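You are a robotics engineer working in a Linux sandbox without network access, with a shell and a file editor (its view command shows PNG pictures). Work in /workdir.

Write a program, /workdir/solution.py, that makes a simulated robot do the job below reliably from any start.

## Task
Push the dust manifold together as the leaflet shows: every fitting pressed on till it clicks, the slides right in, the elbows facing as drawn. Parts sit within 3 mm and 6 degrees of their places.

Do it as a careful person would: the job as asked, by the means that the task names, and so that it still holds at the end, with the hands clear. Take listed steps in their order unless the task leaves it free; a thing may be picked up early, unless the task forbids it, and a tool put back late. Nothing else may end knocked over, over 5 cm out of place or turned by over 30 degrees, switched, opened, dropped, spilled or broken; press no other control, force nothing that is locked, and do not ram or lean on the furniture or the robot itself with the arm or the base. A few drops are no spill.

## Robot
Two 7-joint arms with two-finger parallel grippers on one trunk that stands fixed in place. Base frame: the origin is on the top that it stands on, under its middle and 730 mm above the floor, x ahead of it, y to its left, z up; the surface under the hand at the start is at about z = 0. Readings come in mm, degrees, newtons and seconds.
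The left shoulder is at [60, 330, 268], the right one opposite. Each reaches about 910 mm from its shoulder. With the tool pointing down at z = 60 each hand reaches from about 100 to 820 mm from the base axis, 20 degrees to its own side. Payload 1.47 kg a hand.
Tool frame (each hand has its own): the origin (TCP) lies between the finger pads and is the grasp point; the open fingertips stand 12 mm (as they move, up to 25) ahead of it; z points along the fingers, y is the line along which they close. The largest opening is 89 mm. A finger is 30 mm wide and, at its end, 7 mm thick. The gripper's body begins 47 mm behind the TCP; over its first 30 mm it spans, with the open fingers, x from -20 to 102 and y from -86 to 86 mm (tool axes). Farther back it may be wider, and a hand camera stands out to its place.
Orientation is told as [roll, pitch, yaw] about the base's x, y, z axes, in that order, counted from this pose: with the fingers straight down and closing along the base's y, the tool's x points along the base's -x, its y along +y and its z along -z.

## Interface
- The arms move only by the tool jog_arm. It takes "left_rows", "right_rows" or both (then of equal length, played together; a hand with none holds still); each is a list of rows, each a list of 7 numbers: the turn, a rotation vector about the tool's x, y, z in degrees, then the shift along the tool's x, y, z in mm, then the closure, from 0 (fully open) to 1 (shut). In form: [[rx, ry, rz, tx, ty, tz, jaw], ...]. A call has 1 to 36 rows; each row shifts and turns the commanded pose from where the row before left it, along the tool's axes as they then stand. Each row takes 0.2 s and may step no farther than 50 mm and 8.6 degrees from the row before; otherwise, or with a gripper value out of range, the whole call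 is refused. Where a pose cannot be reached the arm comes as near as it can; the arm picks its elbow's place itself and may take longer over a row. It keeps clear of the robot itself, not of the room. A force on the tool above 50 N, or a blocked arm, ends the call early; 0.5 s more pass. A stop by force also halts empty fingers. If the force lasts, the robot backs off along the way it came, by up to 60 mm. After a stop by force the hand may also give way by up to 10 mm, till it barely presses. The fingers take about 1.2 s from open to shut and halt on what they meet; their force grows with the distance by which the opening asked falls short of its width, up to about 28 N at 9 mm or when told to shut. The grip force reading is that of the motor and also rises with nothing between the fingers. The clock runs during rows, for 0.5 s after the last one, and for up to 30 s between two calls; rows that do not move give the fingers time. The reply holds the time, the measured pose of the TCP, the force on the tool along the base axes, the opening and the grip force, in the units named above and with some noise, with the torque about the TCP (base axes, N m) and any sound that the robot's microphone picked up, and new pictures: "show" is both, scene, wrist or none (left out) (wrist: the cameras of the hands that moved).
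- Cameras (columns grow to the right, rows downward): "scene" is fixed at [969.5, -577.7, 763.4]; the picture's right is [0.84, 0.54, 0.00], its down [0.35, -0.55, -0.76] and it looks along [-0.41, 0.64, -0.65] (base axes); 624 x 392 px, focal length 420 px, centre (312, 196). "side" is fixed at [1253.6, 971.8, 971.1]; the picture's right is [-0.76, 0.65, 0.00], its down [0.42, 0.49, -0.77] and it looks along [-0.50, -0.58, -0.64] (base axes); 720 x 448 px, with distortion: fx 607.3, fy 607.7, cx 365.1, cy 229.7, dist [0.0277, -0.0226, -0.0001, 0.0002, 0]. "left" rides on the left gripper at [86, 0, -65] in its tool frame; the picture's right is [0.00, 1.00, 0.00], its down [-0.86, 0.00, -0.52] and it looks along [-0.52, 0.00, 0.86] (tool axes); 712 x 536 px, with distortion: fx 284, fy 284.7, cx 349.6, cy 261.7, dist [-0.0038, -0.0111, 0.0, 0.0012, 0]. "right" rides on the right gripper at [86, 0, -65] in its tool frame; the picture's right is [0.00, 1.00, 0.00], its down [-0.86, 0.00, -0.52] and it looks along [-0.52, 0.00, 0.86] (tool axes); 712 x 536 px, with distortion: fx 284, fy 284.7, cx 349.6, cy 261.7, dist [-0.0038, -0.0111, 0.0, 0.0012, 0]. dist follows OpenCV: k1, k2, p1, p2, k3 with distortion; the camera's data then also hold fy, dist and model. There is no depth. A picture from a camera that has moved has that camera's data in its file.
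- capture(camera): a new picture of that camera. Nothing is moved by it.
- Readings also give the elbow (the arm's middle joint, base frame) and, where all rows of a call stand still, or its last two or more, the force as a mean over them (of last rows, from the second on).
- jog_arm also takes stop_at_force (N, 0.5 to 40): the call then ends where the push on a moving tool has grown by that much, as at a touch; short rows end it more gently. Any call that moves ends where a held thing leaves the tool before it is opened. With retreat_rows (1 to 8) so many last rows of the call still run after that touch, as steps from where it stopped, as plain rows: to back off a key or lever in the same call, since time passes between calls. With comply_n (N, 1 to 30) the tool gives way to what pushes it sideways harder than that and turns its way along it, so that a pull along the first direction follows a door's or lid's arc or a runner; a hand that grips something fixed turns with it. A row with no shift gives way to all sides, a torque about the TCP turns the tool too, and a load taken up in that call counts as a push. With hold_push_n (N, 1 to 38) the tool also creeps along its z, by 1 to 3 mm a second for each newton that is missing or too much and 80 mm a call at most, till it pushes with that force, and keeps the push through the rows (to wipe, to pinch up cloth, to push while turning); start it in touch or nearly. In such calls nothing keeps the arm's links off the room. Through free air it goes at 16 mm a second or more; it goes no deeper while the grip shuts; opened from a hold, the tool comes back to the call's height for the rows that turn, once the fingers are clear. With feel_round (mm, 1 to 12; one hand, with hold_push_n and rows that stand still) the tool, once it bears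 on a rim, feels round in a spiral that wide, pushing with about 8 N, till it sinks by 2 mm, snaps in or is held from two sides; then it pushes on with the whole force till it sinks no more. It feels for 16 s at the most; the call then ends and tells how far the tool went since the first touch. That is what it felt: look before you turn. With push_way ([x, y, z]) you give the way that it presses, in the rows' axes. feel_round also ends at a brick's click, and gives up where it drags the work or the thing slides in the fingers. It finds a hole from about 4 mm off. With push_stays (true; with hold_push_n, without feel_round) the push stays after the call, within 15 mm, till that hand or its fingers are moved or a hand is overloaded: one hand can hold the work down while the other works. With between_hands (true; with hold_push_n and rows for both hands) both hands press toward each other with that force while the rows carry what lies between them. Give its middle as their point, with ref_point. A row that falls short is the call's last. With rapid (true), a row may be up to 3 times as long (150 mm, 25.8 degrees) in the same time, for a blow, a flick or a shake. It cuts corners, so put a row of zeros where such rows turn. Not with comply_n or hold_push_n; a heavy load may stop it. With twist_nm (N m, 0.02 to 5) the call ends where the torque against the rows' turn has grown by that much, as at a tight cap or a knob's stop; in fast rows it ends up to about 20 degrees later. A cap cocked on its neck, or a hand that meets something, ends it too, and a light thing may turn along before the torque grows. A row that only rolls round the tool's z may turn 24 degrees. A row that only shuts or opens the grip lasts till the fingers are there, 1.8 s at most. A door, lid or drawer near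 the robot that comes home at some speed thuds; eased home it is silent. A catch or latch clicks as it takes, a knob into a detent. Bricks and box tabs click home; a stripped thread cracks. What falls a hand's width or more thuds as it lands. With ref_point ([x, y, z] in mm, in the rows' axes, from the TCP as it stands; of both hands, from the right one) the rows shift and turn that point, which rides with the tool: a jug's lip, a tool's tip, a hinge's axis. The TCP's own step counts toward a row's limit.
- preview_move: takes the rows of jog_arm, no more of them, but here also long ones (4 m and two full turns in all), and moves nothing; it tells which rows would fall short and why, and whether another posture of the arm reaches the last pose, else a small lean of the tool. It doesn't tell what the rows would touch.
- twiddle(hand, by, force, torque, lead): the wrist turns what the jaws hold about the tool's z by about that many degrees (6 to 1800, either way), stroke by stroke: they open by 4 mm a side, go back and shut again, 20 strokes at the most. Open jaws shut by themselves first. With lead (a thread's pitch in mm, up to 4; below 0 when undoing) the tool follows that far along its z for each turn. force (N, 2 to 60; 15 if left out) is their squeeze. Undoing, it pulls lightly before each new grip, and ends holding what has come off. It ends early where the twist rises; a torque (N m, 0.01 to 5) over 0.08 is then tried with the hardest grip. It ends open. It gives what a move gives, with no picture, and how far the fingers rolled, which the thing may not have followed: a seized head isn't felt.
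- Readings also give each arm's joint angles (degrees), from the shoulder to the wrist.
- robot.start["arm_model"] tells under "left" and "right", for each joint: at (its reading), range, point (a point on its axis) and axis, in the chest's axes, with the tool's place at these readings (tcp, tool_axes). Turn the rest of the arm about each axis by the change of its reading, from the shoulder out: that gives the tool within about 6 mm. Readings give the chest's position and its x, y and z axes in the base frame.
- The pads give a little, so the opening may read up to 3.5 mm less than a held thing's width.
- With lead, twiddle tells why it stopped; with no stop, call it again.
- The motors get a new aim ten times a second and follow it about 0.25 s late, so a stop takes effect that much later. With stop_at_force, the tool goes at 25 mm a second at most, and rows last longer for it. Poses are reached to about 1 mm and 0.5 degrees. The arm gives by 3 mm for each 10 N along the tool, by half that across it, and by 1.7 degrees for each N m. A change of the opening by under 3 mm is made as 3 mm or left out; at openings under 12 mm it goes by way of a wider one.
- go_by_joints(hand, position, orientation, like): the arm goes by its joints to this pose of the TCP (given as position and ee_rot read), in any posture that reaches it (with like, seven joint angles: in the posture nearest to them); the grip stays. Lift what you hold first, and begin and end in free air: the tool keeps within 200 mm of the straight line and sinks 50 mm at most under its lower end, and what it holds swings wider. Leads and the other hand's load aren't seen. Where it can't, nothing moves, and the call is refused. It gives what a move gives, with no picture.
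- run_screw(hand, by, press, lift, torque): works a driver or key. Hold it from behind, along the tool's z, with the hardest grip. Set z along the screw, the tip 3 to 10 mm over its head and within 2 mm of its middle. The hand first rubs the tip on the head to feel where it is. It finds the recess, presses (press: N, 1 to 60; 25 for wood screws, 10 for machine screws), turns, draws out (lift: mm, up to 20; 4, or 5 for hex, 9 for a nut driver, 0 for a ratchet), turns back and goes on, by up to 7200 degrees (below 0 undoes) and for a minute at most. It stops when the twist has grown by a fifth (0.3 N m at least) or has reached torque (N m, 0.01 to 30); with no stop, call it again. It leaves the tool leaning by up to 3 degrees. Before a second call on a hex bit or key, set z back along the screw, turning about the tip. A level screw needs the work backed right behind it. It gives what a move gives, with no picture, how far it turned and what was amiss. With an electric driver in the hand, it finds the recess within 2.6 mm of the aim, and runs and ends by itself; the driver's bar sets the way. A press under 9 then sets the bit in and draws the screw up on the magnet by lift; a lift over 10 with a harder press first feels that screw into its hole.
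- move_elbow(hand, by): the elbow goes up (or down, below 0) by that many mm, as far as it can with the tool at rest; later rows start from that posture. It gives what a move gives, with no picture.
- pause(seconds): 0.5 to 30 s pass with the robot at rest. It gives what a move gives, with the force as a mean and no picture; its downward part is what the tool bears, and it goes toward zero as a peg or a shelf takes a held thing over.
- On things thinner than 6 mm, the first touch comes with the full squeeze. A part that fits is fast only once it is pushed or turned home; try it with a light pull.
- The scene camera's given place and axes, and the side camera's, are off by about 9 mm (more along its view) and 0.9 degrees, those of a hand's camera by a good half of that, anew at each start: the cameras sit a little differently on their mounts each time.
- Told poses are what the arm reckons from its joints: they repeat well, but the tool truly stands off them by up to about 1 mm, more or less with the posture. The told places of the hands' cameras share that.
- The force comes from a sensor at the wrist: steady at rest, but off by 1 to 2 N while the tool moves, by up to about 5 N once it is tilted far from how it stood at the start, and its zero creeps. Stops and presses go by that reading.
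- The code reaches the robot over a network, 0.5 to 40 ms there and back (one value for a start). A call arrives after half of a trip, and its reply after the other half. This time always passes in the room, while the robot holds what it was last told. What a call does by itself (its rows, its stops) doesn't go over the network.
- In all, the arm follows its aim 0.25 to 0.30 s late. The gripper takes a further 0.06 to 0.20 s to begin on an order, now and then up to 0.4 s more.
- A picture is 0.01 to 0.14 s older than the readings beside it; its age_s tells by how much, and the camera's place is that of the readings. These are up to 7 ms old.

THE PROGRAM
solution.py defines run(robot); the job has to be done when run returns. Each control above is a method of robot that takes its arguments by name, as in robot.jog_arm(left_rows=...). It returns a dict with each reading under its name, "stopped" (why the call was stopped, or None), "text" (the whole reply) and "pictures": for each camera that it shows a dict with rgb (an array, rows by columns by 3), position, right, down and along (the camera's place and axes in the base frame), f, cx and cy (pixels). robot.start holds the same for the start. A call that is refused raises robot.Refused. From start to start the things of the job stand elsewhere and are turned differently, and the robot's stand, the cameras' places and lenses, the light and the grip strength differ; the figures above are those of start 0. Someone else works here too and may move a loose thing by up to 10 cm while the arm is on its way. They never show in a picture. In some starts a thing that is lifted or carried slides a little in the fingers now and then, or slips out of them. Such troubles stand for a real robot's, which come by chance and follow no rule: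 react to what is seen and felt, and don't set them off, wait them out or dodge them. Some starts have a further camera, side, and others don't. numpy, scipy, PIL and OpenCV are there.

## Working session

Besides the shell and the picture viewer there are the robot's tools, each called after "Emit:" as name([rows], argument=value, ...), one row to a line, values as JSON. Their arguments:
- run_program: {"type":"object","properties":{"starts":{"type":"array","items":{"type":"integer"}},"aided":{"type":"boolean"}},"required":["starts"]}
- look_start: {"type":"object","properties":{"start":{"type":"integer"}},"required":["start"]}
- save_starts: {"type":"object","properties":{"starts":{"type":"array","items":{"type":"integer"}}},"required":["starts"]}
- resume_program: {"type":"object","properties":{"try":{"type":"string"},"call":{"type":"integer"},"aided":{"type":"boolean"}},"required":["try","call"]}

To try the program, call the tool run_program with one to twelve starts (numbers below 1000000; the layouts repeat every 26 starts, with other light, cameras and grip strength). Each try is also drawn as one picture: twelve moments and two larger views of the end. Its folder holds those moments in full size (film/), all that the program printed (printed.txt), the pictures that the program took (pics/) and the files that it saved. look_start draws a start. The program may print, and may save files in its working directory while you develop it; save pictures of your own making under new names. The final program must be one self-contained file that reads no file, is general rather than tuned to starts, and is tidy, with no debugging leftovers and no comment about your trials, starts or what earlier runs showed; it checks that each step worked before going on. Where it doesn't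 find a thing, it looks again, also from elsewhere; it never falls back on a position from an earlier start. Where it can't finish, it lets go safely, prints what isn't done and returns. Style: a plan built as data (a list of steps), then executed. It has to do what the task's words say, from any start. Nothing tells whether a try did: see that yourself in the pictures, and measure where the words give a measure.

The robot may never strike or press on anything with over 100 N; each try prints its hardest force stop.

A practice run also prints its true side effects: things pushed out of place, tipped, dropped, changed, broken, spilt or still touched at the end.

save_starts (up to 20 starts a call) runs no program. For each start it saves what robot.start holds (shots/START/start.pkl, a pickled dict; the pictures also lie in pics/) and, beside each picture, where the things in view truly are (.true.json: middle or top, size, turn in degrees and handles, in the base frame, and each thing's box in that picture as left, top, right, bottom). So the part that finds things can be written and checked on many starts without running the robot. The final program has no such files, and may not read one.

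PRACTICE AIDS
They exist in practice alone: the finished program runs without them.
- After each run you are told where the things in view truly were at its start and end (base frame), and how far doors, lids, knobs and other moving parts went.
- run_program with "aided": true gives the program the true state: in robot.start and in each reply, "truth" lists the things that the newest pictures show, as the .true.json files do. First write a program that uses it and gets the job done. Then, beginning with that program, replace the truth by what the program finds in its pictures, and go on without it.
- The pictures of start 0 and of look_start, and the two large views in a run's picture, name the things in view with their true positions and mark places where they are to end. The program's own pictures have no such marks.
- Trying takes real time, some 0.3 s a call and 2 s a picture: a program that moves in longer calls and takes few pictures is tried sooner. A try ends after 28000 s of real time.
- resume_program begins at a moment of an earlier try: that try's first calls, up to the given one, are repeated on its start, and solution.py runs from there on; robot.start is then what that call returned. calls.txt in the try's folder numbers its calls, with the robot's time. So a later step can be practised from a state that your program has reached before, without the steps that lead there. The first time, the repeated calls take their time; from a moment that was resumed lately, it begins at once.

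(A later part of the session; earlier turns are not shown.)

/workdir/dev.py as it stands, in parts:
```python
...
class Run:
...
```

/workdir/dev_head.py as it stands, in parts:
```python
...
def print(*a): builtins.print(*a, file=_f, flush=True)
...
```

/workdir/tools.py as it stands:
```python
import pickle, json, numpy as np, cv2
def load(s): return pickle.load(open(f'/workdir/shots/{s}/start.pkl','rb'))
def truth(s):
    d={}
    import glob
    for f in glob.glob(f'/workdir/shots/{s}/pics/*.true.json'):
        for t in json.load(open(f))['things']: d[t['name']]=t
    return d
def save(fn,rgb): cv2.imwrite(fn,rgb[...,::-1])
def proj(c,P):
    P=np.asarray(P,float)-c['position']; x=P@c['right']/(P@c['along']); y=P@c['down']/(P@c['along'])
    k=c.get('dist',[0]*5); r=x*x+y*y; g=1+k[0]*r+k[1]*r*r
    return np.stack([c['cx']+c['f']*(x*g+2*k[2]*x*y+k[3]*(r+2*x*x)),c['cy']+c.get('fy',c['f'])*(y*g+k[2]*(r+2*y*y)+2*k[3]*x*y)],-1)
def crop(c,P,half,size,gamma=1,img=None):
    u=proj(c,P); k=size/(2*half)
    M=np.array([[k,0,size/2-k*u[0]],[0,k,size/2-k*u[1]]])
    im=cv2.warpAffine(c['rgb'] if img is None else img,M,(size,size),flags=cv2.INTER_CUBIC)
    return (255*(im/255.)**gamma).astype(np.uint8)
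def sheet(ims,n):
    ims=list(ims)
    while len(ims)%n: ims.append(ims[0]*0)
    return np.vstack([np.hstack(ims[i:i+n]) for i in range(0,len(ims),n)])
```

```bash
cd /workdir && cat src/i_plan.py
```

```text
# ---------------------------------------------------------------- choosing grips

PLAY, STAND_OFF, LIFT = 11.0, 65.0, 70.0


def hand_gaps(obstacles, tools, openings):
    """The gap between the gripper and the obstacles, for each pose of the tool and opening."""
    gaps = np.zeros(len(tools))
    for opening in np.unique(openings):
        which = openings == opening
        gaps[which] = obstacles.gap(carry_balls(tools[which], gripper_balls(opening)), enough=7)
    return gaps


def backed(tools, by):
    return tools @ pose(-by * Z)


class Grips:
    """The ways to hold a part: poses of the tool in the part's frame, with their widths and costs."""
    OFFSETS = [(13, 0, 0), (8, 0, .1), (3, 0, .9), (9, 6, .4), (9, -6, .4), (4, 7, 1.1), (4, -7, 1.1), (9, 11, 1), (9, -11, 1)]

    def __init__(self, part):
        tools, widths, costs = [], [], []
        for handle in part.handles:
            for across in np.array(handle.directions):
                first = unit(np.cross(across, np.cross(across, Z + 1e-3 * X)))
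                ways = turn(np.arange(0, 360, 15)[:, None] * across) @ first
                ways = ways[ways[:, 0] > -.01] if part.is_round else ways
                for sign, (depth, aside, cost) in product((1, -1), self.OFFSETS):
                    rotations = np.stack([np.cross(sign * across, ways), np.tile(sign * across, (len(ways), 1)), ways], -1)
                    tools.append(pose(handle.centre, rotations) @ pose((aside, 0, depth - fingertip(handle.width))))
                    widths += [handle.width] * len(ways)
                    costs += [handle.cost + cost] * len(ways)
        self.tools, self.widths, self.costs = np.vstack(tools), np.array(widths), np.array(costs)
        self.body, self.checked = Obstacles([replace(part, pose=np.eye(4))], floor=-1e3), np.zeros(len(costs), bool)
        self.regular = range(len(costs))

    def add(self, tool, width):
        """Takes in a further pose of the tool, which is used only where it is asked for by the index given back."""
        self.tools, self.widths = np.vstack([self.tools, tool[None]]), np.append(self.widths, width)
        self.costs, self.checked = np.append(self.costs, 0), np.append(self.checked, True)
        return len(self.costs) - 1

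    def sound(self, which):
        """Which of these grips leave the fingers clear of the rest of the part, shut and on their way."""
        new = np.unique(which[~self.checked[which]])
        self.checked[new] = True
        for back, wider, least in ((0, 2.6, 0), (0, PLAY, 1), (22, PLAY, 1), (44, PLAY, 1)):
            clear = hand_gaps(self.body, backed(self.tools[new], back), self.widths[new] + wider) > least
            self.costs[new[~clear]], new = np.inf, new[clear]
        return self.costs[which] < np.inf


@dataclass
class Hold:
    """One arm holding a part at one pose. The empty hand comes or goes backed off, the full one along the route."""
    arm: Arm
    grip: int
    at: np.ndarray
    tool: np.ndarray
    route: np.ndarray
    posture: np.ndarray
    empty_posture: np.ndarray
    full_posture: np.ndarray
    cost: float

    def make_way(self):
        self.arm.other.park(self.posture, self.empty_posture, self.full_posture)


@dataclass
class Move:
    """The holds through which a part goes: picked up, perhaps given and taken, and then seated or stood on the bench."""
    holds: list
    extra: float = 0.0
    seats: bool = True

    @property
    def cost(self):
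        return self.extra + sum(hold.cost for hold in self.holds)


def cheapest(moves):
    return sorted(moves, key=lambda move: move.cost)[:1]


class Planner:
    """Works out how a part gets from where it lies to its seat."""

    def __init__(self, bench, part):
        self.bench, self.part, self.grips = bench, part, Grips(part)

    def spins(self, frame):
        """The poses that count as the same; for a round part, one of them has its y level."""
        if not self.part.is_round:
            return frame[None]
        up = frame[2, :3] + 1e-6 * X
        return frame @ pose(rotation=turn((azimuth_of(up) + np.arange(0, 360, 15))[:, None] * Z))

    def misgivings(self, arm, tools):
        """A cost for poses of the tool where this arm has failed with the part, higher if it was turned alike."""
        return sum((np.linalg.norm(tools[:, :3, 3] - hold.tool[:3, 3], axis=1) < 80)
                   * (1 + 3 * (np.einsum("nij,ij->n", tools[:, :3, :3], hold.tool[:3, :3]) > 2.6))
                   for hold in self.part.failures if hold.arm is arm)

    def reachable(self, tools, route, tries):
        """For each arm, the postures at the grip, for the empty and for the full hand; their cost is infinite if out of reach."""
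        for arm in self.bench.rig.arms:
            wrists = np.linalg.norm(tools[:, :3, 3] - 247 * tools[:, :3, 2] - arm.linkage.shoulder, axis=1)
            which, costs = np.flatnonzero(wrists < 740), np.full(len(tools), np.inf)
            postures, hand = np.zeros((3, len(tools), 7)), rough_gripper_balls(45)
            if len(which):
                postures[0, which], costs[which] = arm.postures_for(tools[which], hand, least=6, tries=tries, touching=True)
            for i, ends in enumerate((tools, backed(tools, STAND_OFF), shifted(tools, route[-1]))):
                if len(which := np.flatnonzero(costs < np.inf)):
                    postures[i, which], reached = arm.linkage.solve(ends[which], postures[0, which], 8 if i else 1)
                    gaps = np.minimum(arm.clearance(postures[i, which], hand, touching=True), arm.leeway(postures[i, which]))
                    reached &= (abs(postures[i, which] - postures[0, which]).max(1) < 40) & (gaps > 6)
                    costs[which] += np.where(reached, arm.linkage.strain(postures[i, which]) / 3 + np.maximum(1 - gaps / 22, 0), np.inf)
            yield arm, postures, costs

    def holds(self, poses, route, lean, grips=None, tries=4):
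        """The best hold for each arm and grip, over some poses of the part, with the tool at most so far from upright."""
        grips = np.array(sorted(set(self.grips.regular if grips is None else grips)), int)
        at, grip = (index.ravel() for index in np.meshgrid(np.arange(len(poses)), grips))
        tools = poses[at] @ self.grips.tools[grip]
        leans = angle_between(tools[:, :3, 2], -Z)
        costs = np.where(leans < lean, self.grips.costs[grip] / 2 + 2.5 * (leans / lean) ** 2, np.inf)
        order = np.argsort(costs + np.random.default_rng(0).uniform(0, 1.5, len(costs)))[:np.isfinite(costs).sum()]
        obstacles, best, kept = self.bench.rig.obstacles, {}, 0
        for start in range(0, len(order), 600):
            batch = order[start:start + 600]
            batch = batch[self.grips.sound(grip[batch])]
            gaps = np.full(len(batch), np.inf)
            stations = [(0, 0 * Z, PLAY), (0, 0 * Z, 2), (30, 0 * Z, PLAY), (STAND_OFF, 0 * Z, PLAY)]
            for back, shift, wider in stations + [(0, shift, 2) for shift in route]:
                placed = shifted(backed(tools[batch], back), shift)
                gaps = np.minimum(gaps, hand_gaps(obstacles, placed, self.grips.widths[grip[batch]] + wider))
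                batch, gaps = batch[gaps > .7], gaps[gaps > .7]
            for arm, postures, strains in self.reachable(tools[batch], route, tries):
                totals = costs[batch] + strains / 2 + 3 * (1 - gaps / 7) ** 2 + self.misgivings(arm, tools[batch])
                for i, total, *three in zip(batch, totals, *postures):
                    if total < getattr(best.get((arm, grip[i])), "cost", np.inf):
                        best[arm, grip[i]] = Hold(arm, grip[i], poses[at[i]], tools[i], route, *three, total)
            kept += len(batch)
            if kept > 1200 and best:
                break
        return sorted(best.values(), key=lambda hold: hold.cost)

    def on_bench(self, poses, grips=None, tries=4):
        return self.holds(poses, np.array([.5, 1])[:, None] * LIFT * Z, 65, grips, tries)

    def on_seat(self, grips=None):
        seat = self.bench.seat_of(self.part)
        route = np.array([.3, .6, 1])[:, None] * LIFT * Z
        if self.part.kind == "slide":
            out = -(2 * self.part.radius + 20) * seat[:3, 1]
            route = np.array([out / 2, out, out + 45 * Z])
        return self.holds(self.spins(seat), route, 100, grips)

    def carries(self, picks, ends):
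        """The cheapest move in which one hand takes the part all the way, as a list of none or one."""
        ends = {(hold.arm, hold.grip): hold for hold in ends}
        moves = [Move([hold, ends[hold.arm, hold.grip]]) for hold in picks if (hold.arm, hold.grip) in ends]
        return cheapest(moves)

    def varied(self, holds, count):
        """The best holds, with no more than two of any one orientation of the grip."""
        kept, seen = [], Counter()
        for hold in holds:
            key = hold.arm, self.grips.widths[hold.grip], tuple(np.round(self.grips.tools[hold.grip, :3, 1:3].ravel() * 2.5))
            seen[key] += 1
            if seen[key] <= 2:
                kept.append(hold)
        return kept[:count]

    def gaps_between_hands(self, given, taken, spin):
        """For one grip and each of several others, how near the two grippers come as the part changes hands."""
        tools, widths = inverse(self.grips.tools[given]) @ spin @ self.grips.tools[taken], self.grips.widths[taken]
        gaps, width = np.full(len(taken), np.inf), self.grips.widths[given]
        stations = [(0, 2, 0, 2), (0, 2, 0, PLAY), (0, PLAY, 0, 2)]
        stations += [station for back in (20, 45) for station in ((0, 2, back, PLAY), (back, PLAY, 0, 2))]
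        for giver_back, giver_wider, taker_back, taker_wider in stations:
            giver = gripper_balls(width + giver_wider) - [0, 0, giver_back, 0]
            for i in np.flatnonzero(gaps > 2):
                taker = carry_balls(backed(tools[i], taker_back), gripper_balls(widths[i] + taker_wider))
                gaps[i] = min(gaps[i], gap_between(taker, giver))
        return gaps

    def meeting(self, pick, end, spin):
        """The giver's and the taker's hold where they can meet, low over the bench; None if there is no such place."""
        grips = self.grips.tools[pick.grip], spin @ self.grips.tools[end.grip]
        things = [thing.middle for thing in (self.bench.chamber, *self.bench.boards)]
        spots = np.array([(a + b) / 2 * (X + Y) + height * Z for a, b in combinations_with_replacement(things, 2)
                          for height in (130, 200, 280)])
        chance = np.random.default_rng(0)
        poses = pose(chance.choice(spots, 12000), Rotation.random(12000, chance).as_matrix()) @ pose(-self.part.shape.middle)
        costs = poses[:, 2, 3] / 150
        for hold, grip in zip((pick, end), grips):
            tools = poses @ grip
            wrists = tools[:, :3, 3] - 247 * tools[:, :3, 2] - hold.arm.linkage.shoulder
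            costs += (angle_between(tools[:, :3, 2], -Z) / 75) ** 4 + np.maximum(abs(np.linalg.norm(wrists, axis=1) - 480) - 120, 0) / 60
            costs += angle_between(tools[:, :3, 2] - Z / 2, wrists * (X + Y) - 400 * Z) / 70
        order = np.argsort(costs)[:120]
        poses, costs, holds = poses[order], costs[order] / 2, []
        for hold, grip in zip((pick, end), grips):
            tools, hand = poses @ grip, rough_gripper_balls(self.grips.widths[hold.grip] + PLAY)
            there, strains = hold.arm.postures_for(tools, hand, least=15, tries=4)
            away, reached = hold.arm.linkage.solve(backed(tools, STAND_OFF), there, 8)
            costs += np.where(reached & (hold.arm.clearance(away, hand) > 15), strains / 2, np.inf) + self.misgivings(hold.arm, tools)
            holds.append([Hold(hold.arm, hold.grip, tool @ inverse(self.grips.tools[hold.grip]), tool, None, *postures, 0)
                          for tool, *postures in zip(tools, there, away, there)])
        for i in np.argsort(costs)[:np.isfinite(costs).sum()]:
            giver, taker = holds[0][i], holds[1][i]
            gaps = [gap_between(a.arm.linkage.balls(posture)[1], b.arm.balls(b.full_posture))
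                    for a, b in ((giver, taker), (taker, giver)) for posture in (a.full_posture, a.empty_posture)]
            if min(gaps) > 20:
                return replace(giver, cost=costs[i] / 2), taker
        return None

    def handovers(self, picks, ends):
        """The cheapest move in which the part changes hands in the air, as a list of none or one."""
        pairs = []
        spins = pose(rotation=turn(np.arange(0, 360 if self.part.is_round else 1, 90)[:, None] * Z))
        for arm in self.bench.rig.arms:
            takers = self.varied([hold for hold in ends if hold.arm is not arm], 60 // len(spins))
            for pick, spin in product(self.varied([hold for hold in picks if hold.arm is arm], 70 // len(spins)), spins):
                gaps = self.gaps_between_hands(pick.grip, [hold.grip for hold in takers], spin)
                pairs += [(pick.cost + end.cost + max(7 - gap, 0) / 2, pick, end, spin) for end, gap in zip(takers, gaps) if gap > 2]
        moves, tried = [], Counter()
        for cost, pick, end, spin in sorted(pairs, key=lambda pair: pair[0]):
            tried.update([id(pick), id(end)])
            if max(tried[id(pick)], tried[id(end)]) <= 2 and len(moves) < 3 and tried["meetings"] < 14:
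                tried["meetings"] += 1
                if met := self.meeting(pick, end, spin):
                    moves.append(Move([pick, *met, end], cost - pick.cost - end.cost + 1))
        return cheapest(moves)

    def stands(self, near, *lays):
        """For a few free spots near the given points, the poses in which the part stands there upright, then as in some poses."""
        for rotation in (frame[:3, :3] for frame in (np.eye(4), *lays)):
            spots, room = self.bench.free_spots(self.part, rotation)
            costs = np.maximum(cdist(spots, near), 420).max(1) / 70 - np.minimum(room, 75) / 25
            for _ in range(min(5, len(spots))):
                spot = spots[costs.argmin()]
                costs += np.maximum(90 - np.linalg.norm(spots - spot, axis=1), 0)
                yield resting(self.part.shape, yawed([rotation], 30), spot[None])

    def relays(self, picks, seats, way):
        """The cheapest move that stands the part where one hand can take it on to its seat, as a list of none or one."""
        takers = [seats[0].arm] + ([picks[0].arm] if way == self.carries else self.bench.rig.arms)
        for poses in self.stands([arm.linkage.shoulder for arm in takers]):
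            stood = self.on_bench(poses, [hold.grip for hold in picks] if way == self.carries else None)
            for move in way(picks, stood):
                onward = self.carries(self.on_bench(self.spins(move.holds[-1].at), [hold.grip for hold in seats]), seats)
                if onward:
                    return [replace(move, extra=move.extra + onward[0].cost + 1, seats=False)]
        return []

    def presses(self):
        """The holds in which the fingertips bear on the seated part from straight above."""
        crown = self.part.crown
        rotations = [np.transpose([np.cross(across, -Z), across, -Z]) for way in np.array(crown.directions) for across in (way, -way)]
        grips = [self.grips.add(backed(pose(crown.centre, rotation), fingertip(crown.width)), crown.width) for rotation in rotations]
        return self.holds(self.spins(self.bench.seat_of(self.part)), [STAND_OFF * Z], 10, grips)

    def picks(self, without=None):
        """The holds that take the part from where it is; the postures are searched harder if none is found at once."""
        self.bench.rig.obstacles = Obstacles([thing for thing in self.bench.solids(but=self.part) if thing is not without])
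        poses = self.spins(self.part.pose)
        return self.on_bench(poses) or self.on_bench(poses, tries=40)

    def in_the_way(self):
        """The loose parts close by, first those without which the part is easiest to pick up."""
        cloud = cKDTree(carry(self.part.pose, self.part.shape.cloud))
        gaps = {other: cloud.query(carry(other.pose, other.shape.hull))[0].min() for other in self.bench.loose}
        near = [other for other, gap in gaps.items() if other is not self.part and gap < 45]
        return sorted(near, key=lambda other: min([hold.cost for hold in self.picks(other)], default=20 + gaps[other]))

    def aside(self):
        """The cheapest move of the part to a free spot, or None."""
        picks = self.picks()
        for poses in self.stands([picks[0].arm.linkage.shoulder], picks[0].at) if picks else ():
            for move in self.carries(picks, self.on_bench(poses, [hold.grip for hold in picks])):
                return replace(move, seats=False)
        return None

    def next_move(self):
        """The best move of the part toward its seat, or None."""
        picks = self.picks()
        if not picks:
            return None
        moves = self.carries(picks, self.on_seat([hold.grip for hold in picks]))
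        seats = [] if moves and moves[0].cost < 6 else self.on_seat()
        for search, worth in ((lambda: self.relays(picks, seats, self.carries), 6), (lambda: self.handovers(picks, seats), 7),
                              (lambda: self.relays(picks, seats, self.handovers), 13)):
            if seats and not (moves and moves[0].cost < worth):
                moves = cheapest(moves + search())
        return moves[0] if moves else None
```

```bash
cd /workdir && cat src/j_job.py; cat dev.py; cat ov.sh lg.py; ls; ls runs 2>/dev/null
```

```text
# ---------------------------------------------------------------- handling a part

def difference(part, a, b):
    """By how many mm and degrees two poses of a part differ."""
    change = inverse(a) @ b
    angle = angle_between(change[:3, 2], Z) if part.is_round else np.linalg.norm(rotvec_of(change[:3, :3]))
    return np.linalg.norm(carry(change, part.shape.middle) - part.shape.middle), angle


def spun_like(part, seat):
    """The seat, which for a round part is turned about its axis as the part is."""
    return pose(seat[:3, 3], swing(part.pose[:3, 2], seat[:3, 2]) @ part.pose[:3, :3]) if part.is_round else seat


class Fitter:
    """Takes one part to its seat. While a hand holds it, its grasp is its pose in that tool's frame."""

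    def __init__(self, bench, part):
        self.bench, self.rig, self.part = bench, bench.rig, part
        self.planner = Planner(bench, part)
        self.grips, self.holder, self.grasp, self.width, self.lay = self.planner.grips, None, None, None, None
        self.trouble = f"the {part.name} does not go home"

    @property
    def held(self):
        return replace(self.part, pose=self.holder.tool @ self.grasp, stiffness=KNOWN, in_shadow=True)

    def pictures(self, *arms):
        return self.bench.balanced([arm.look() for arm in arms])

    def refit(self, part, views, others):
        """A fit that keeps near the part's pose, unless one farther off is clearly better borne out."""
        near = best_fits(part, [part.pose], views, others, CLOSING_IN)[0]
        far = near if near[0] > .55 else self.bench.fit_near(part, views, others)
        return far if far[0] > max(near[0] + .12 / len(views), FAIRLY_SURE) else near

    def sighting(self, arm, expected):
        """The part's pose as the hand that is about to take it sees it."""
        views, others = self.pictures(arm), self.bench.things(but=self.part)
        if views[0].sees(carry(expected, self.part.shape.hull), others).mean() < .35:
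            return expected
        sureness, fit = self.refit(replace(self.part, pose=expected, stiffness=KNOWN, in_shadow=True), views, others)
        shift, angle = difference(self.part, expected, fit.pose)
        if sureness < DOUBTFUL or shift > 5 or angle > 8:
            raise Halt(f"the {self.part.name} is not where it was")
        return fit.pose

    def take(self, hold):
        """Closes a hand on the part, coming up to it gently."""
        arm, width = hold.arm, self.grips.widths[hold.grip]
        arm.open_to(width + PLAY)
        arm.go(backed(hold.tool, STAND_OFF), hold.empty_posture)
        seen = self.sighting(arm, hold.at)
        tool = seen @ self.grips.tools[hold.grip]
        arm.follow([backed(tool, back) for back in (45, 25, 10, 0)], 6)
        if np.linalg.norm(arm.tool[:3, 3] - tool[:3, 3]) < 3.5:
            arm.open_to(0)
        if not -4.5 < arm.opening - width < 4:
            self.withdraw(arm, width)
            raise Halt(f"the {self.part.name} could not be gripped")
        self.holder, self.grasp, self.width = arm, inverse(arm.tool) @ seen, width

    def withdraw(self, arm, width, tool=None):
        """Opens a hand and backs it off, from where it is or from a pose close by."""
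        arm.load = NO_BALLS
        arm.open_to(width + PLAY)
        if tool is not None:
            arm.retreat(tool)
        arm.retreat(backed(arm.aim, STAND_OFF))

    def release(self, tool=None):
        arm, self.part.pose, self.holder = self.holder, self.held.pose, None
        self.withdraw(arm, self.width, tool)

    def notice_loss(self):
        """Where the fingers have shut on nothing, the part is looked for under them from now on."""
        if self.holder and self.holder.opening < min(self.width - 8, 10):
            under = self.held.middle * (X + Y)
            self.part.pose = resting(self.part.shape, self.held.pose[None, :3, :3], (under + self.bench.floor_at(under) * Z)[None])[0]
            self.holder.load, self.holder = NO_BALLS, None
            return True
        return False

    def check_grasp(self, *helpers):
        """Sees how the part sits in the fingers now; with a helper's camera also where its seat is, which is given back."""
        if self.notice_loss():
            raise Halt(f"the {self.part.name} slipped out of the fingers")
        arm, views = self.holder, self.pictures(self.holder, *filter(None, helpers))
        seat = self.bench.seat_of(self.part, self.bench.manifold_in(views, self.held)) if helpers else None
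        self.grasp = inverse(arm.tool) @ self.refit(self.held, views, self.bench.things(but=self.part))[1].pose
        arm.load = balls_at(14 * np.unique(np.round(carry(self.grasp, self.part.shape.cloud) / 14), axis=0), 11)
        return spun_like(self.held, seat) if helpers else None

    def pick_up(self, hold):
        self.rig.obstacles = self.bench.obstacles()
        hold.make_way()
        self.take(hold)
        self.lay, self.part.pose, self.rig.obstacles = self.held.pose, None, self.bench.obstacles(but=self.part)
        hold.arm.move(shifted(hold.arm.aim, LIFT * Z), step=7)
        self.check_grasp()

    def carry_to(self, at, near):
        """Takes the part through free air to a pose, with the arm near a given posture."""
        arm, tool = self.holder, at @ inverse(self.grasp)
        (posture,), (reached,) = arm.linkage.solve(tool[None], near[None])
        arm.go(tool, posture if reached else None)

    def hand_over(self, given, taken):
        self.carry_to(given.at, given.full_posture)
        self.check_grasp()
        giver, width = self.holder, self.width
        shift, angle = difference(self.part, self.grasp, inverse(self.grips.tools[given.grip]))
        if shift > 8 or angle > 15:
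            raise Halt(f"the {self.part.name} has slid in the fingers")
        self.take(replace(taken, at=self.held.pose @ inverse(given.at) @ taken.at))
        self.withdraw(giver, width)
        self.check_grasp()
        giver.park()

    def as_held(self, find_holds):
        """The best hold of the arm that has the part, with the grip as it truly is; None if there is none."""
        holds = find_holds([self.grips.add(inverse(self.grasp), self.width)])
        return next((hold for hold in holds if hold.arm is self.holder), None)

    def set_down(self, hold):
        hold.make_way()
        self.carry_to(shifted(hold.at, LIFT * Z), hold.full_posture)
        self.check_grasp()
        self.holder.move(shifted(hold.at, 8 * Z) @ inverse(self.grasp), step=3, stop_at_force=5)
        self.holder.feel_along(-12 * Z, 3, step=1)
        self.release()

    def call_helper(self, seat):
        """Brings the other hand to where its camera sees the held part from another side; None if it gets nowhere."""
        arm, part, tool = self.holder, self.held, seat @ inverse(self.grasp)
        arm.claim = np.vstack([carry_balls(backed(tool, back), rough_gripper_balls(self.width + PLAY)) for back in (0, STAND_OFF)])
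        rays = Shape.SIGHTS[abs(Shape.SIGHTS[:, 2] + .5) < .35]
        points, body = carry(part.pose, evenly(part.shape.creases, 40)), arm.outline()
        merits = np.sin(np.radians(angle_between(rays, part.middle - carry(arm.tool, HAND_CAMERA[:3, 3]))))
        merits *= 1.5 + rays[:, :2] @ unit((part.middle - arm.other.linkage.shoulder)[:2]) / 2
        for i, eye in enumerate(part.middle - 210 * rays):
            hidden = cut_by_balls(points, eye, body)
            for thing in (self.bench.chamber, self.bench.leaflet):
                hidden |= thing.shape.hides(carry(inverse(thing.pose), points), carry(inverse(thing.pose), eye))
            merits[i] *= 1 - hidden.mean()
        rays = rays[np.argsort(-merits)]
        there = arm.other.aim_at(part.middle, rays[:12], 210) or arm.other.aim_at(part.middle, rays[:24], 300)
        arm.claim = NO_BALLS
        return arm.other if there else None

    def line_up(self, helper, offset):
        """Brings the part close to its seat shifted by an offset in the chamber's axes; gives the seat."""
        for _ in range(3):
            seat = self.check_grasp(helper)
            goal = shifted(seat, self.bench.chamber.pose[:3, :3] @ offset)
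            shift, angle = difference(self.part, self.held.pose, goal)
            if np.linalg.norm((goal - self.held.pose)[:2, 3]) > 20 or angle > 15:
                raise Halt(f"the {self.part.name} or its seat has moved")
            self.holder.follow([goal @ inverse(self.grasp)], 5)
            if shift < 3.5 and angle < 3:
                break
        return seat

    def press_on(self, helper):
        """Sets the held part on its stub and pushes it down until it clicks or starts to slide in the fingers."""
        arm = self.holder
        for feeling in (False, False, True, True):
            seat = self.line_up(helper, (STUB + 12) * Z)
            start, zero, tool = arm.aim, arm.force, seat @ inverse(self.grasp)
            if not arm.follow([shifted(tool, (STUB + above) * Z) for above in (8, 5, 2.5)], 4, step=1.5):
                arm.feel_along(-(STUB + 1) * Z, 4, step=1)
            arm.ease(-Z, shifted(tool, -2.5 * Z), 5, zero, step=1)
            if feeling and (arm.tool - tool)[2, 3] > STUB - 4:
                arm.press(-Z, 10, feel_round=3)
            miss = (arm.tool - tool)[:3, 3]
            if miss[2] < STUB - 4 and np.linalg.norm(miss[:2]) < 4:
                if np.linalg.norm(inverse(self.grasp)[:2, 3]) < self.part.shape.high[1] + 4:
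                    arm.ease(-Z, shifted(tool, -2.5 * Z), 30, zero, step=2.5)
                if self.rig.clicks or difference(self.part, self.check_grasp(helper), self.held.pose)[0] < 6:
                    return shifted(arm.aim, max((tool - arm.tool)[2, 3], 0) * Z)
            arm.retreat(shifted(arm.aim, (start - arm.aim)[2, 3] * Z))
        raise Halt(f"the {self.part.name} does not go on to its stub")

    def slide_in(self, helper):
        """Feeds the held slide into its slot and pushes it to its stop, too lightly to move the chamber."""
        arm, travel = self.holder, 2 * self.part.radius + 20
        for error in (0 * Z, 0 * Z, 1.5 * X, -1.5 * X, 1.2 * Z, -1.2 * Z, 3 * X, -3 * X):
            seat = self.line_up(helper, error - travel * Y)
            zero, inward, tool = arm.force, seat[:3, 1], shifted(seat, seat[:3, :3] @ error) @ inverse(self.grasp)
            arm.follow([shifted(tool, (ahead - travel) * inward) for ahead in (2, 4.5)], 3, step=1.2)
            arm.ease(inward, shifted(tool, 1.5 * inward), 4.5, zero, step=1.5)
            short = (tool - arm.tool)[:3, 3] @ inward
            if short < 7:
                return arm.aim
            arm.retreat(shifted(arm.aim, (short - travel) * inward))
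        raise Halt(f"the {self.part.name} does not go into its slot")

    def seat(self, planned):
        """Puts the held part on its seat and lets it go there; gives pictures of how it sits."""
        arm, hold, sliding = self.holder, self.as_held(self.planner.on_seat), self.part.kind == "slide"
        if hold is None and difference(self.part, self.grasp, inverse(self.grips.tools[planned.grip]))[0] > 3:
            raise Halt(f"the {self.part.name} has slid in the fingers")
        hold = hold or planned
        hold.make_way()
        self.carry_to(shifted(hold.at, hold.route[-1]), hold.full_posture)
        start = shifted(hold.at, hold.route[1] if sliding else (STUB + 12) * Z)
        above = arm.aim
        try:
            arm.move(start @ inverse(self.grasp), step=4, stop_at_force=5)
            helper, self.rig.clicks = self.call_helper(hold.at), 0
            slack = self.slide_in(helper) if sliding else self.press_on(helper)
        except Halt:
            arm.retreat(shifted(arm.aim, (above - arm.aim)[2, 3] * Z))
            raise
        self.release(slack)
        return self.pictures(arm, *filter(None, [helper]))

    def press_home(self):
        """Bears on the part from above with the fingertips; a slide is squeezed against the back of its gate."""
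        self.rig.obstacles = self.bench.obstacles(but=self.part)
        holds = self.planner.presses()
        if not holds:
            raise Halt(f"no hand can bear on the {self.part.name}")
        hold, arm, self.rig.obstacles = holds[0], holds[0].arm, self.bench.obstacles()
        hold.make_way()
        arm.open_to(self.part.crown.width)
        arm.go(backed(hold.tool, STAND_OFF), hold.empty_posture)
        tool = self.bench.manifold_in(self.pictures(arm), self.part).pose @ inverse(self.bench.chamber.pose)
        tool, start, zero = shifted(tool @ hold.tool, (self.part.pose - hold.at)[:3, 3] * (X + Y) / 2), arm.aim, arm.force
        arm.follow([backed(tool, back) for back in (40, 20, 8)], 5)
        if arm.tool[2, 3] - tool[2, 3] < 10:
            arm.feel_along(-8 * Z, 4, step=1)
            if self.part.kind == "slide":
                arm.open_to(2 * self.part.radius + 32)
                arm.open_to(self.part.crown.width)
            else:
                arm.ease(-Z, shifted(tool, -5 * Z), 38, zero, step=2.5)
        arm.retreat(start)
        ahead = azimuth_of(self.part.middle - arm.linkage.shoulder)
        return self.bench.look_closely(self.part.middle, [ahead - 55, ahead + 55])

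    def inspect(self, views):
        """By how many mm and degrees the part is off its seat; its pose is corrected."""
        manifold = self.bench.manifold_in(views, self.part)
        seat = self.bench.seat_of(self.part, manifold)
        sureness, fit = self.refit(replace(self.part, pose=seat, stiffness=KNOWN, in_shadow=True), views, [manifold])
        self.part.pose = self.bench.chamber.pose @ inverse(manifold.pose) @ fit.pose
        return difference(self.part, seat, fit.pose) if sureness > DOUBTFUL or self.rig.clicks else (np.inf, np.inf)

    def finish(self, views):
        """Checks the part on its seat and presses it home where it isn't yet; tells whether it is."""
        for pressed in range(3):
            shift, angle = self.inspect(views)
            if shift < 1.3 and angle < 4 if self.part.kind == "slide" else self.rig.clicks:
                return True
            if pressed == 2 or shift > 8 or angle > 7:
                return False
            views = self.press_home()

    def let_go(self):
        """Puts a part that is still in a hand on a free spot, upright or as it lay, or else on what is under it."""
        if self.notice_loss() or self.holder is None:
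            return
        self.rig.obstacles = self.bench.obstacles(but=self.part)
        for poses in self.planner.stands([self.holder.linkage.shoulder], self.lay):
            hold = self.as_held(lambda grips: self.planner.on_bench(poses, grips))
            with suppress(Halt):
                if hold:
                    self.set_down(hold)
            if self.notice_loss() or self.holder is None:
                return
        self.holder.feel_along(-self.held.middle[2] * Z, 4, step=5)
        self.release()

    def carry_out(self, move):
        """Makes a move; tells whether the part is home after it. Whatever happens, the hands are empty afterward."""
        try:
            self.pick_up(hold := move.holds[0])
            if len(move.holds) > 2:
                self.hand_over(move.holds[1], hold := move.holds[2])
            hold = move.holds[-1]
            if not move.seats:
                self.set_down(hold)
            return move.seats and self.finish(self.seat(hold))
        except Halt as halt:
            self.trouble = str(halt)
            self.part.failures.append(hold)
            self.let_go()
            return False

    def make_room(self):
        """Puts aside a part that keeps the fingers from this one; tells whether there was such a part."""
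        for other in self.planner.in_the_way():
            mover = Fitter(self.bench, other)
            self.bench.locate(other)
            if move := mover.planner.aside():
                mover.carry_out(move)
                return True
        return False

    def fit(self):
        for _ in range(7):
            views = self.bench.locate(self.part)
            known = self.part.kind != "gate" or self.bench.find_slot(self.part, views)
            move = self.planner.next_move() if known else self.planner.aside()
            if move is None and not self.make_room():
                raise Halt(f"the hands find no way to take the {self.part.name} to its seat")
            if move and self.carry_out(move):
                return self.bench.fix(self.part)
        raise Halt(self.trouble)


# ---------------------------------------------------------------- the plan

@dataclass
class Step:
    """What to do, with which part, and in which of the leaflet's pictures."""
    picture: int
    action: str
    part: str = ""


def make_plan():
    colours = "blue", "yellow", "red"
    return [Step(1, "survey"), Step(2, "fit", "adaptor"), Step(2, "fit", "cap"),
            *(Step(3, "fit", f"{colour} gate") for colour in colours),
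            *(Step(4, "fit", f"{colour} slide") for colour in colours),
            *(Step(5, "fit", f"{SIZES[colour]} riser") for colour in colours),
            *(Step(6, "fit", f"{SIZES[colour]} elbow") for colour in colours),
            Step(7, "stand_clear")]


class Job:
    def __init__(self, robot):
        self.rig = Rig(robot)
        self.bench, self.surveyed = Bench(self.rig), False

    def survey(self, _):
        self.bench.take_stock(self.bench.first_look() + self.bench.tour())
        self.surveyed = True

    def fit(self, step):
        part = self.bench.parts[step.part]
        if not self.surveyed:
            raise Halt("the bench has not been made out")
        if part.mate and not self.bench.parts[part.mate].fitted:
            raise Halt(f"the {part.mate} is not on")
        Fitter(self.bench, part).fit()

    def stand_clear(self, _):
        self.rig.obstacles = self.bench.obstacles()
        for arm in self.rig.arms:
            arm.park()

    def trouble_with(self, step):
        try:
            getattr(self, step.action)(step)
        except Halt as halt:
            return str(halt)
        return None


def run(robot):
    job, undone = Job(robot), []
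    for _, steps in groupby(make_plan(), lambda step: step.picture):
        put_off = [step for step in steps if job.trouble_with(step)]
        undone += [(step, trouble) for step in put_off if (trouble := job.trouble_with(step))]
    for step, trouble in undone:
        print(f"Not done: {step.action} {step.part}: {trouble}")
    if not undone:
        print("The manifold is complete.")
from tools import *
import time, glob, os
for _f in sorted(glob.glob('/workdir/src/*.py')): exec(compile(open(_f).read(),_f,'exec'))
np.set_printoptions(precision=2,suppress=True,linewidth=200)
def Cam(n='x'): return Camera(n)
def links_of(S): return {h:Linkage(S['arm_model'][h],pose(S['chest position'],np.transpose(S['chest axes']))) for h in('left','right')}
def robot_balls(K,r):
    out=[mast_balls()]
    for h,k in K.items():
        T,B=k.balls(np.array(r[h+'_joint angles'])); T=pose(r[h+'_position'],Rotation.from_euler('xyz',r[h+'_ee_rot'],True).as_matrix()@TOOL_DOWN)
        out+=[k.column,B,carry_balls(T,gripper_balls(np.clip(r[h+'_opening'],0,89)))]
    return np.vstack(out)
def overlay(things,v,at=None,half=None,size=500,gamma=.8,others=(),r=1):
    if at is None: c0=v.size/2; k=size/v.size[0]; sz=(size,int(size*.753))
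    else: c0=v.project(at); k=size/(2*half*v.scale_at(at)); sz=(size,size)
    o=np.array(sz)/2
    im=cv2.warpAffine(v.picture['rgb'],np.array([[k,0,o[0]-k*c0[0]],[0,k,o[1]-k*c0[1]]]),sz,flags=cv2.INTER_CUBIC)
    im=(255*(im/255.)**gamma).astype(np.uint8)
    for t in things:
        if t.pose is None: continue
        P=carry(t.pose,t.shape.edges(carry(inverse(t.pose),v.eye),3000)[0]); P=P[v.sees(P,[x for x in others if x is not t])]
        for u in (v.project(P)-c0)*k+o: cv2.circle(im,tuple(np.round(u).astype(int).tolist()),r,(0,255,0),-1)
    return im
def loadrun(d):
    S,LOG,T=pickle.load(open(f'/workdir/runs/{d}/log.pkl','rb')); K=links_of(S); C={n:Cam(n) for n in('left','right','scene','side')}
    V=[]
    for e in LOG:
        v=View(e['pic'],C[e['side']],robot_balls(K,e['reading'])); v.tag=e['tag']; v.reading=e['reading']; V.append(v)
    return S,V,T,C
class FakeRig: pass
def bench_of(d):
    S,V,T,C=loadrun(d); b=Bench(FakeRig()); R=[v for v in V if v.tag=='round']
    b.find_large_things(R[:-1],R[-1])
    return b,S,[v for v in V if v.camera.name!='scene'],T,C
def tname(p):
    return {'cap':'green blanking cap','adaptor':'vacuum hose adaptor','gate':p.colour+' blast gate','slide':p.colour+' gate slide','riser':p.name+' pipe','elbow':p.name.replace('elbow','pipe elbow')}[p.kind]
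class Run:
    def __init__(s,d):
        s.dir=glob.glob(f'/workdir/runs/*{d}')[0]; s.pics={}; s.steps={}; f=open(s.dir+'/states.pkl','rb')
        while True:
            try: e=pickle.load(f)
            except Exception: break
            if e['kind']=='start': s.start=e['start']
            elif e['kind']=='pic': s.pics[e['n']]=e
            else: s.steps.setdefault(e['step'],e)
        s.K=links_of(s.start); s.files=sorted((x for x in glob.glob(s.dir+'/pics/*.png') if not x.split('/')[-1].startswith('000')),key=lambda x:int(x.split('/')[-1].split('_')[0])); s.C={n:Camera(n) for n in('left','right','scene')}
    def view(s,n):
        e=s.pics[n]; c=s.C[e['side']]
        if e['side'] in e['cams']: c.mount,c.cast=e['cams'][e['side']]
        rgb=cv2.imread(s.files[n-1])[...,::-1].copy()
        return View(dict(e['pic'],rgb=rgb),c,robot_balls(s.K,e['reading']))
    def bench(s,n):
        e=s.pics[n] if n in s.pics else s.steps[n]
        class R: start=e['reading']|{'arm_model':s.start['arm_model']}
        b=Bench(Rig(R)); P=e['poses']; b.chamber.pose=P['chamber']; b.leaflet.pose=P['leaflet']; b.pegs=[Thing('pegs',pegs_shape(),P['pegs'])] if 'pegs' in P else []
        b.boards=[Thing('board',board_shape(),x) for x in e['boards']]
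        for p in b.parts.values():
            p.pose=P[p.name]
            if p.name in e['fitted']:
                p.sits=e['fitted'][p.name] if isinstance(e['fitted'],dict) else inverse(b.chamber.pose)@b.seat_of(p); b.chamber.shape=b.chamber.shape.joined(p.shape,p.sits)
        b.held=None; b.rig.room=b.room()
        if e['holder']: b.held=replace(b.parts[e['part']],pose=[a for a in b.rig.arms if a.side==e['holder']][0].tool@e['grasp'])
        b.part=b.held or (b.parts[e['part']] if e['part'] else None)
        return b
#!/bin/sh
# overview of a run: only what went amiss
for d in /workdir/runs/$1*; do echo "== $(basename $d)"; python - "$d" <<'P'
import sys,re
cur=None; out=[]
for i,l in enumerate(open(sys.argv[1]+'/log.txt'),1):
    s=l.strip()
    if s.startswith('> fit '): cur=s[6:]; out.append([i,cur,[]]); continue
    if not out:
        if 'MISSING' in s or 'HALT' in s: print('  survey:',s[:90])
        m=re.match(r'(\w+ ?\w*) err \[(.*?)\]',s)
        if m and max(abs(float(x)) for x in m.group(2).split())>4: print('  survey:',s[:70])
        continue
    e=out[-1][2]
    if 'HALT' in s: e.append('%d HALT %s'%(i,re.sub(r' -?\d\.\d\d| nan','',s[8:])[:75]))
    elif s.startswith('< next_move'):
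        t=re.sub(r' ?cpu.*','',s[12:].strip()); e.append(t)
    elif s.startswith(('> press_home','> make_room','> tour')): e.append(s[2:])
    elif 'feel=' in s: e.append('feel')
    elif s.startswith('< confirm') and 'False' in s: e.append('%d unconfirmed'%i)
    elif s.startswith('< inspect'):
        m=re.search(r'([\d.]+|inf) mm ([\d.]+|inf) deg',s)
        if float(m.group(1))>1.3 or float(m.group(2))>2.5: e.append('%d insp %s/%s'%(i,*m.groups()))
    elif re.search('STOP.*(50 N|above|blocked|exceed)',s): e.append('%d BIGFORCE'%i)
    elif s.startswith(('Not done','real','Traceback','The mani')): out.append([i,s[:110],['']])
for i,c,e in out:
    if len(e)>1 or (e and (e[0]=='' or not re.match(r'[0-6]\.\d [lr]\S+ [lr]\S+$',e[0]))): print(' ',i,c,'|',' ; '.join(e)[:int(sys.argv[2]) if len(sys.argv)>2 else 420])
P
done
import sys,re
d,a,b=sys.argv[1],int(sys.argv[2]),int(sys.argv[3]); full=len(sys.argv)>4
import glob
L=open(glob.glob(f'/workdir/runs/*{d}/log.txt')[0]).read().split('\n')
for i,l in enumerate(L[a-1:b],a):
    s=l.strip()
    if s.startswith('>') and re.match(r'> (check_grasp|manifold_in|sighting|inspect|call_helper|next_move|find_slot)',s): continue
    if s.startswith('.') and not full and not re.search('STOP|heard',s): continue
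    s=re.sub(r'stopped in row (\d+) \((left|right) hand\): ',r'r\1 ',s)
    s=re.sub(r'the force on the tool changed by as much as was asked; the commanded pose is now the measured (pose|one)','force',s)
    s=re.sub(r'the force on the tool changed by as much as was asked; the commanded pose now lies on the row.s line, as far along as the tool got','force',s)
    s=s.replace('; the commanded pose is now the measured one','')
    m=re.search(r'STOP (.{6,}?) ',s)
    if m and s.count(m.group(1))>1: s=s[:s.rindex(m.group(1))]
    s=s.replace(', ',' ').replace('  ',' ')
    print(i,s[:int(sys.argv[5]) if len(sys.argv)>5 else 200])
Ml.pkl
Mr.pkl
all.txt
base.py
build.sh
dev.py
dev_head.py
devfit.py
e1.py
e2.py
e3.py
e4.py
e5.py
e6.py
e7.py
ed.py
jump.py
lg.py
m1.py
m2.py
m3.py
m4.py
m5.py
o0
o0.pkl
o1
o1.pkl
only2.py
ov.sh
p1.py
pics
runs
shots
show.py
solution.py
src
start0
t1.py
t10.py
t11.py
t12.py
t13.py
t14.py
t15.py
t16.py
t17.py
t18.py
t19.py
t2.py
t20.py
t21.py
t22.py
t23.py
t24.py
t25.py
t26.py
t27.py
t28.py
t29.py
t3.py
t4.py
t5.py
t6.py
t7.py
t8.py
t9.py
tools.py
v
world
x1.py
003_start15
004_start15
005_start15
006_start21
007_start21
008_start21
010_start24
010_start9
011_start12
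011_start17
011_start24
011_start9
012_start11
012_start22
012_start23
012_start25
012_start7
012_start9
013_start113
013_start121
013_start127
013_start128
014_start104
014_start119
015_start104
015_start119
016_start104
016_start113
016_start119
016_start128
017_start113
017_start128
018_start128
019_start105
019_start106
019_start107
019_start108
019_start109
019_start110
019_start111
019_start112
019_start113
019_start114
019_start115
019_start116
```

```bash
cd /workdir && cat t28.py t27.py; cat ed.py; cat jump.py; export OMP_NUM_THREADS=1 OPENBLAS_NUM_THREADS=1; python - <<'P'
from dev import *
r=Run('019_start112')
e=r.pics[100]
print(e['stack'],e['part'],e['holder'])
for t in e['truth'][:4]: print(t)
print(len(r.pics))
P
```

```text
from dev import *
import sys
def nominal(b):
    b.chamber.shape=chamber_shape()
    for p in b.parts.values():
        if p.fitted:
            p.sits=(b.parts[p.mate].sits@p.seat if p.mate else p.seat); b.chamber.shape=b.chamber.shape.joined(p.shape,p.sits)
if __name__=='__main__':
  d=sys.argv[1]; R=Run(d); first=list(R.steps)[0]; C=R.steps[first]['poses']['chamber']; cams=R.steps[first]['cams']; print({k:(v[0][:3,3],rotvec_of(v[0][:3,:3])) for k,v in cams.items()}, C[:3,3], azimuth_of(C[:3,0]))
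  b=None; nf=-1
  for n,e in R.pics.items():
    if n>int(sys.argv[2]): break
    if e['side']=='scene' or (e['stack'][-1] not in('check_grasp','seat','tour')) or (e['stack'][-1]=='check_grasp' and 'seat' not in e['stack']): continue
    bb=R.bench(n if e['calls']>R.steps[first]['calls'] else first); nominal(bb); bb.chamber.pose=C
    v=R.view(n); v.camera.mount=cams[e['side']][0]
    if np.linalg.norm(v.eye-bb.chamber.middle)>300 or not v.sees(carry(C,bb.chamber.shape.cloud[::50])).mean()>.3: continue
    bb.balanced([v]); O=[bb.leaflet]+([bb.part] if bb.part is not None and bb.part.pose is not None else [])
    f=replace(bb.chamber,stiffness=(.3,.3,.3,3,3,3)); s0=support(f,[v],O,.7); refine([f],[v],(5,4,3,2,2,1.4,1,.7,.5),O,count=900); s1=support(f,[v],O,.7)
    M=inverse(v.pose)@C@inverse(f.pose)@v.pose   # mount correction
    at=bb.seat_of(bb.part)[:3,3] if bb.part else C[:3,3]+70*Z
    print(n,e['side'][0],e['stack'][-1][:5],'%.2f %.2f'%(s0,s1),'mount',M[:3,3].round(1),rotvec_of(M[:3,:3]).round(1),'seat',(carry(f.pose@inverse(C),at)-at).round(1))
from dev import *
import sys
from PIL import Image
def case(d,n,two=True):
    R=Run(d); b=R.bench(n); V=b.balanced([R.view(n),R.view(n+1)]); return R,b,V
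if __name__=='__main__':
  out=[]
  for a in sys.argv[1:]:
    d,n=a.split(':'); R,b,V=case(d,int(n)); p=b.part; t0=[v.told.copy() for v in V]
    print(a,p.name,[round(support(b.chamber,[v],[b.leaflet,p],1),2) for v in V])
    m=b.manifold_in(V,p); print('  shift of view 2',(V[1].told-t0[1])[:3,3],'ray',unit(p.middle-V[1].eye),[round(support(m,[v],[b.leaflet,p],.7),2) for v in V])
    for v in V: out.append(overlay([m,p],v,p.middle,130,620,others=[m,p],r=0))
  Image.fromarray(np.vstack([np.hstack(out[i:i+2]) for i in range(0,len(out),2)])).save('v/a.png')
def sub(path, old, new, count=1):
    path='/workdir/src/'+path if '/' not in path else path
    s=open(path).read(); assert old in s, (path, old); open(path,'w').write(s.replace(old,new,count))
def cut(path, start, end, new):
    path='/workdir/src/'+path if '/' not in path else path
    s=open(path).read(); i=s.index(start); j=s.index(end,i) if end else len(s); open(path,'w').write(s[:i]+new+s[j:])
# jump.py run1 run2 ... > extra.py : survey replaced by the state that these runs had after it (picked by the arms' start place)
from dev import *
import sys,base64
out={}
for d in sys.argv[1:]:
    R=Run(d); e=list(R.steps.values())[0]
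    out[tuple(np.round(R.start['left_position'],-1))]={k:e[k] for k in('poses','boards','cams')}
print('import base64\n_S=pickle.loads(base64.b64decode(%r))'%base64.b64encode(pickle.dumps(out)))
print('''def _survey(self,_):
    b=_G['bench']=self.bench; e=min(_S.items(),key=lambda kv:np.linalg.norm(np.subtract(kv[0],self.rig.reading['left_position'])))[1]; P=e['poses']
    b.chamber.pose=P['chamber']; b.leaflet.pose=P['leaflet']; b.pegs=[Thing('pegs',pegs_shape(),P['pegs'])]; b.boards=[Thing('board',board_shape(),x) for x in e['boards']]
    for p in b.parts.values(): p.pose=P[p.name]
    for a in b.rig.arms: a.camera.mount,a.camera.cast=e['cams'][a.side]
    b.rig.room=b.room()
    b.rig.obstacles=b.obstacles(); self.surveyed=True
Job.survey=_survey''')
['fit', 'let_go', 'set_down', 'check_grasp'] yellow slide left
{'name': 'dust manifold chamber', 'centre': [1740.0, 227.0, -650.0], 'size': [300.0, 180.0, 77.0], 'yaw': 38.0, 'tilt': 166, 'foot_top_z': [-711.0, -590.0]}
{'name': 'red gate slide', 'centre': [610.0, -215.0, 19.0], 'size': [44.0, 74.0, 22.0], 'yaw': 61.0, 'tilt': 11, 'foot_top_z': [0.0, 39.0]}
{'name': 'yellow gate slide', 'centre': [229.0, 331.0, 56.0], 'size': [36.0, 66.0, 22.0], 'yaw': -126.0, 'tilt': 74, 'foot_top_z': [21.0, 91.0]}
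{'name': 'blue gate slide', 'centre': [1816.0, 384.0, -725.0], 'size': [29.0, 59.0, 22.0], 'yaw': -70.0, 'tilt': 155, 'foot_top_z': [-748.0, -703.0]}
236
```

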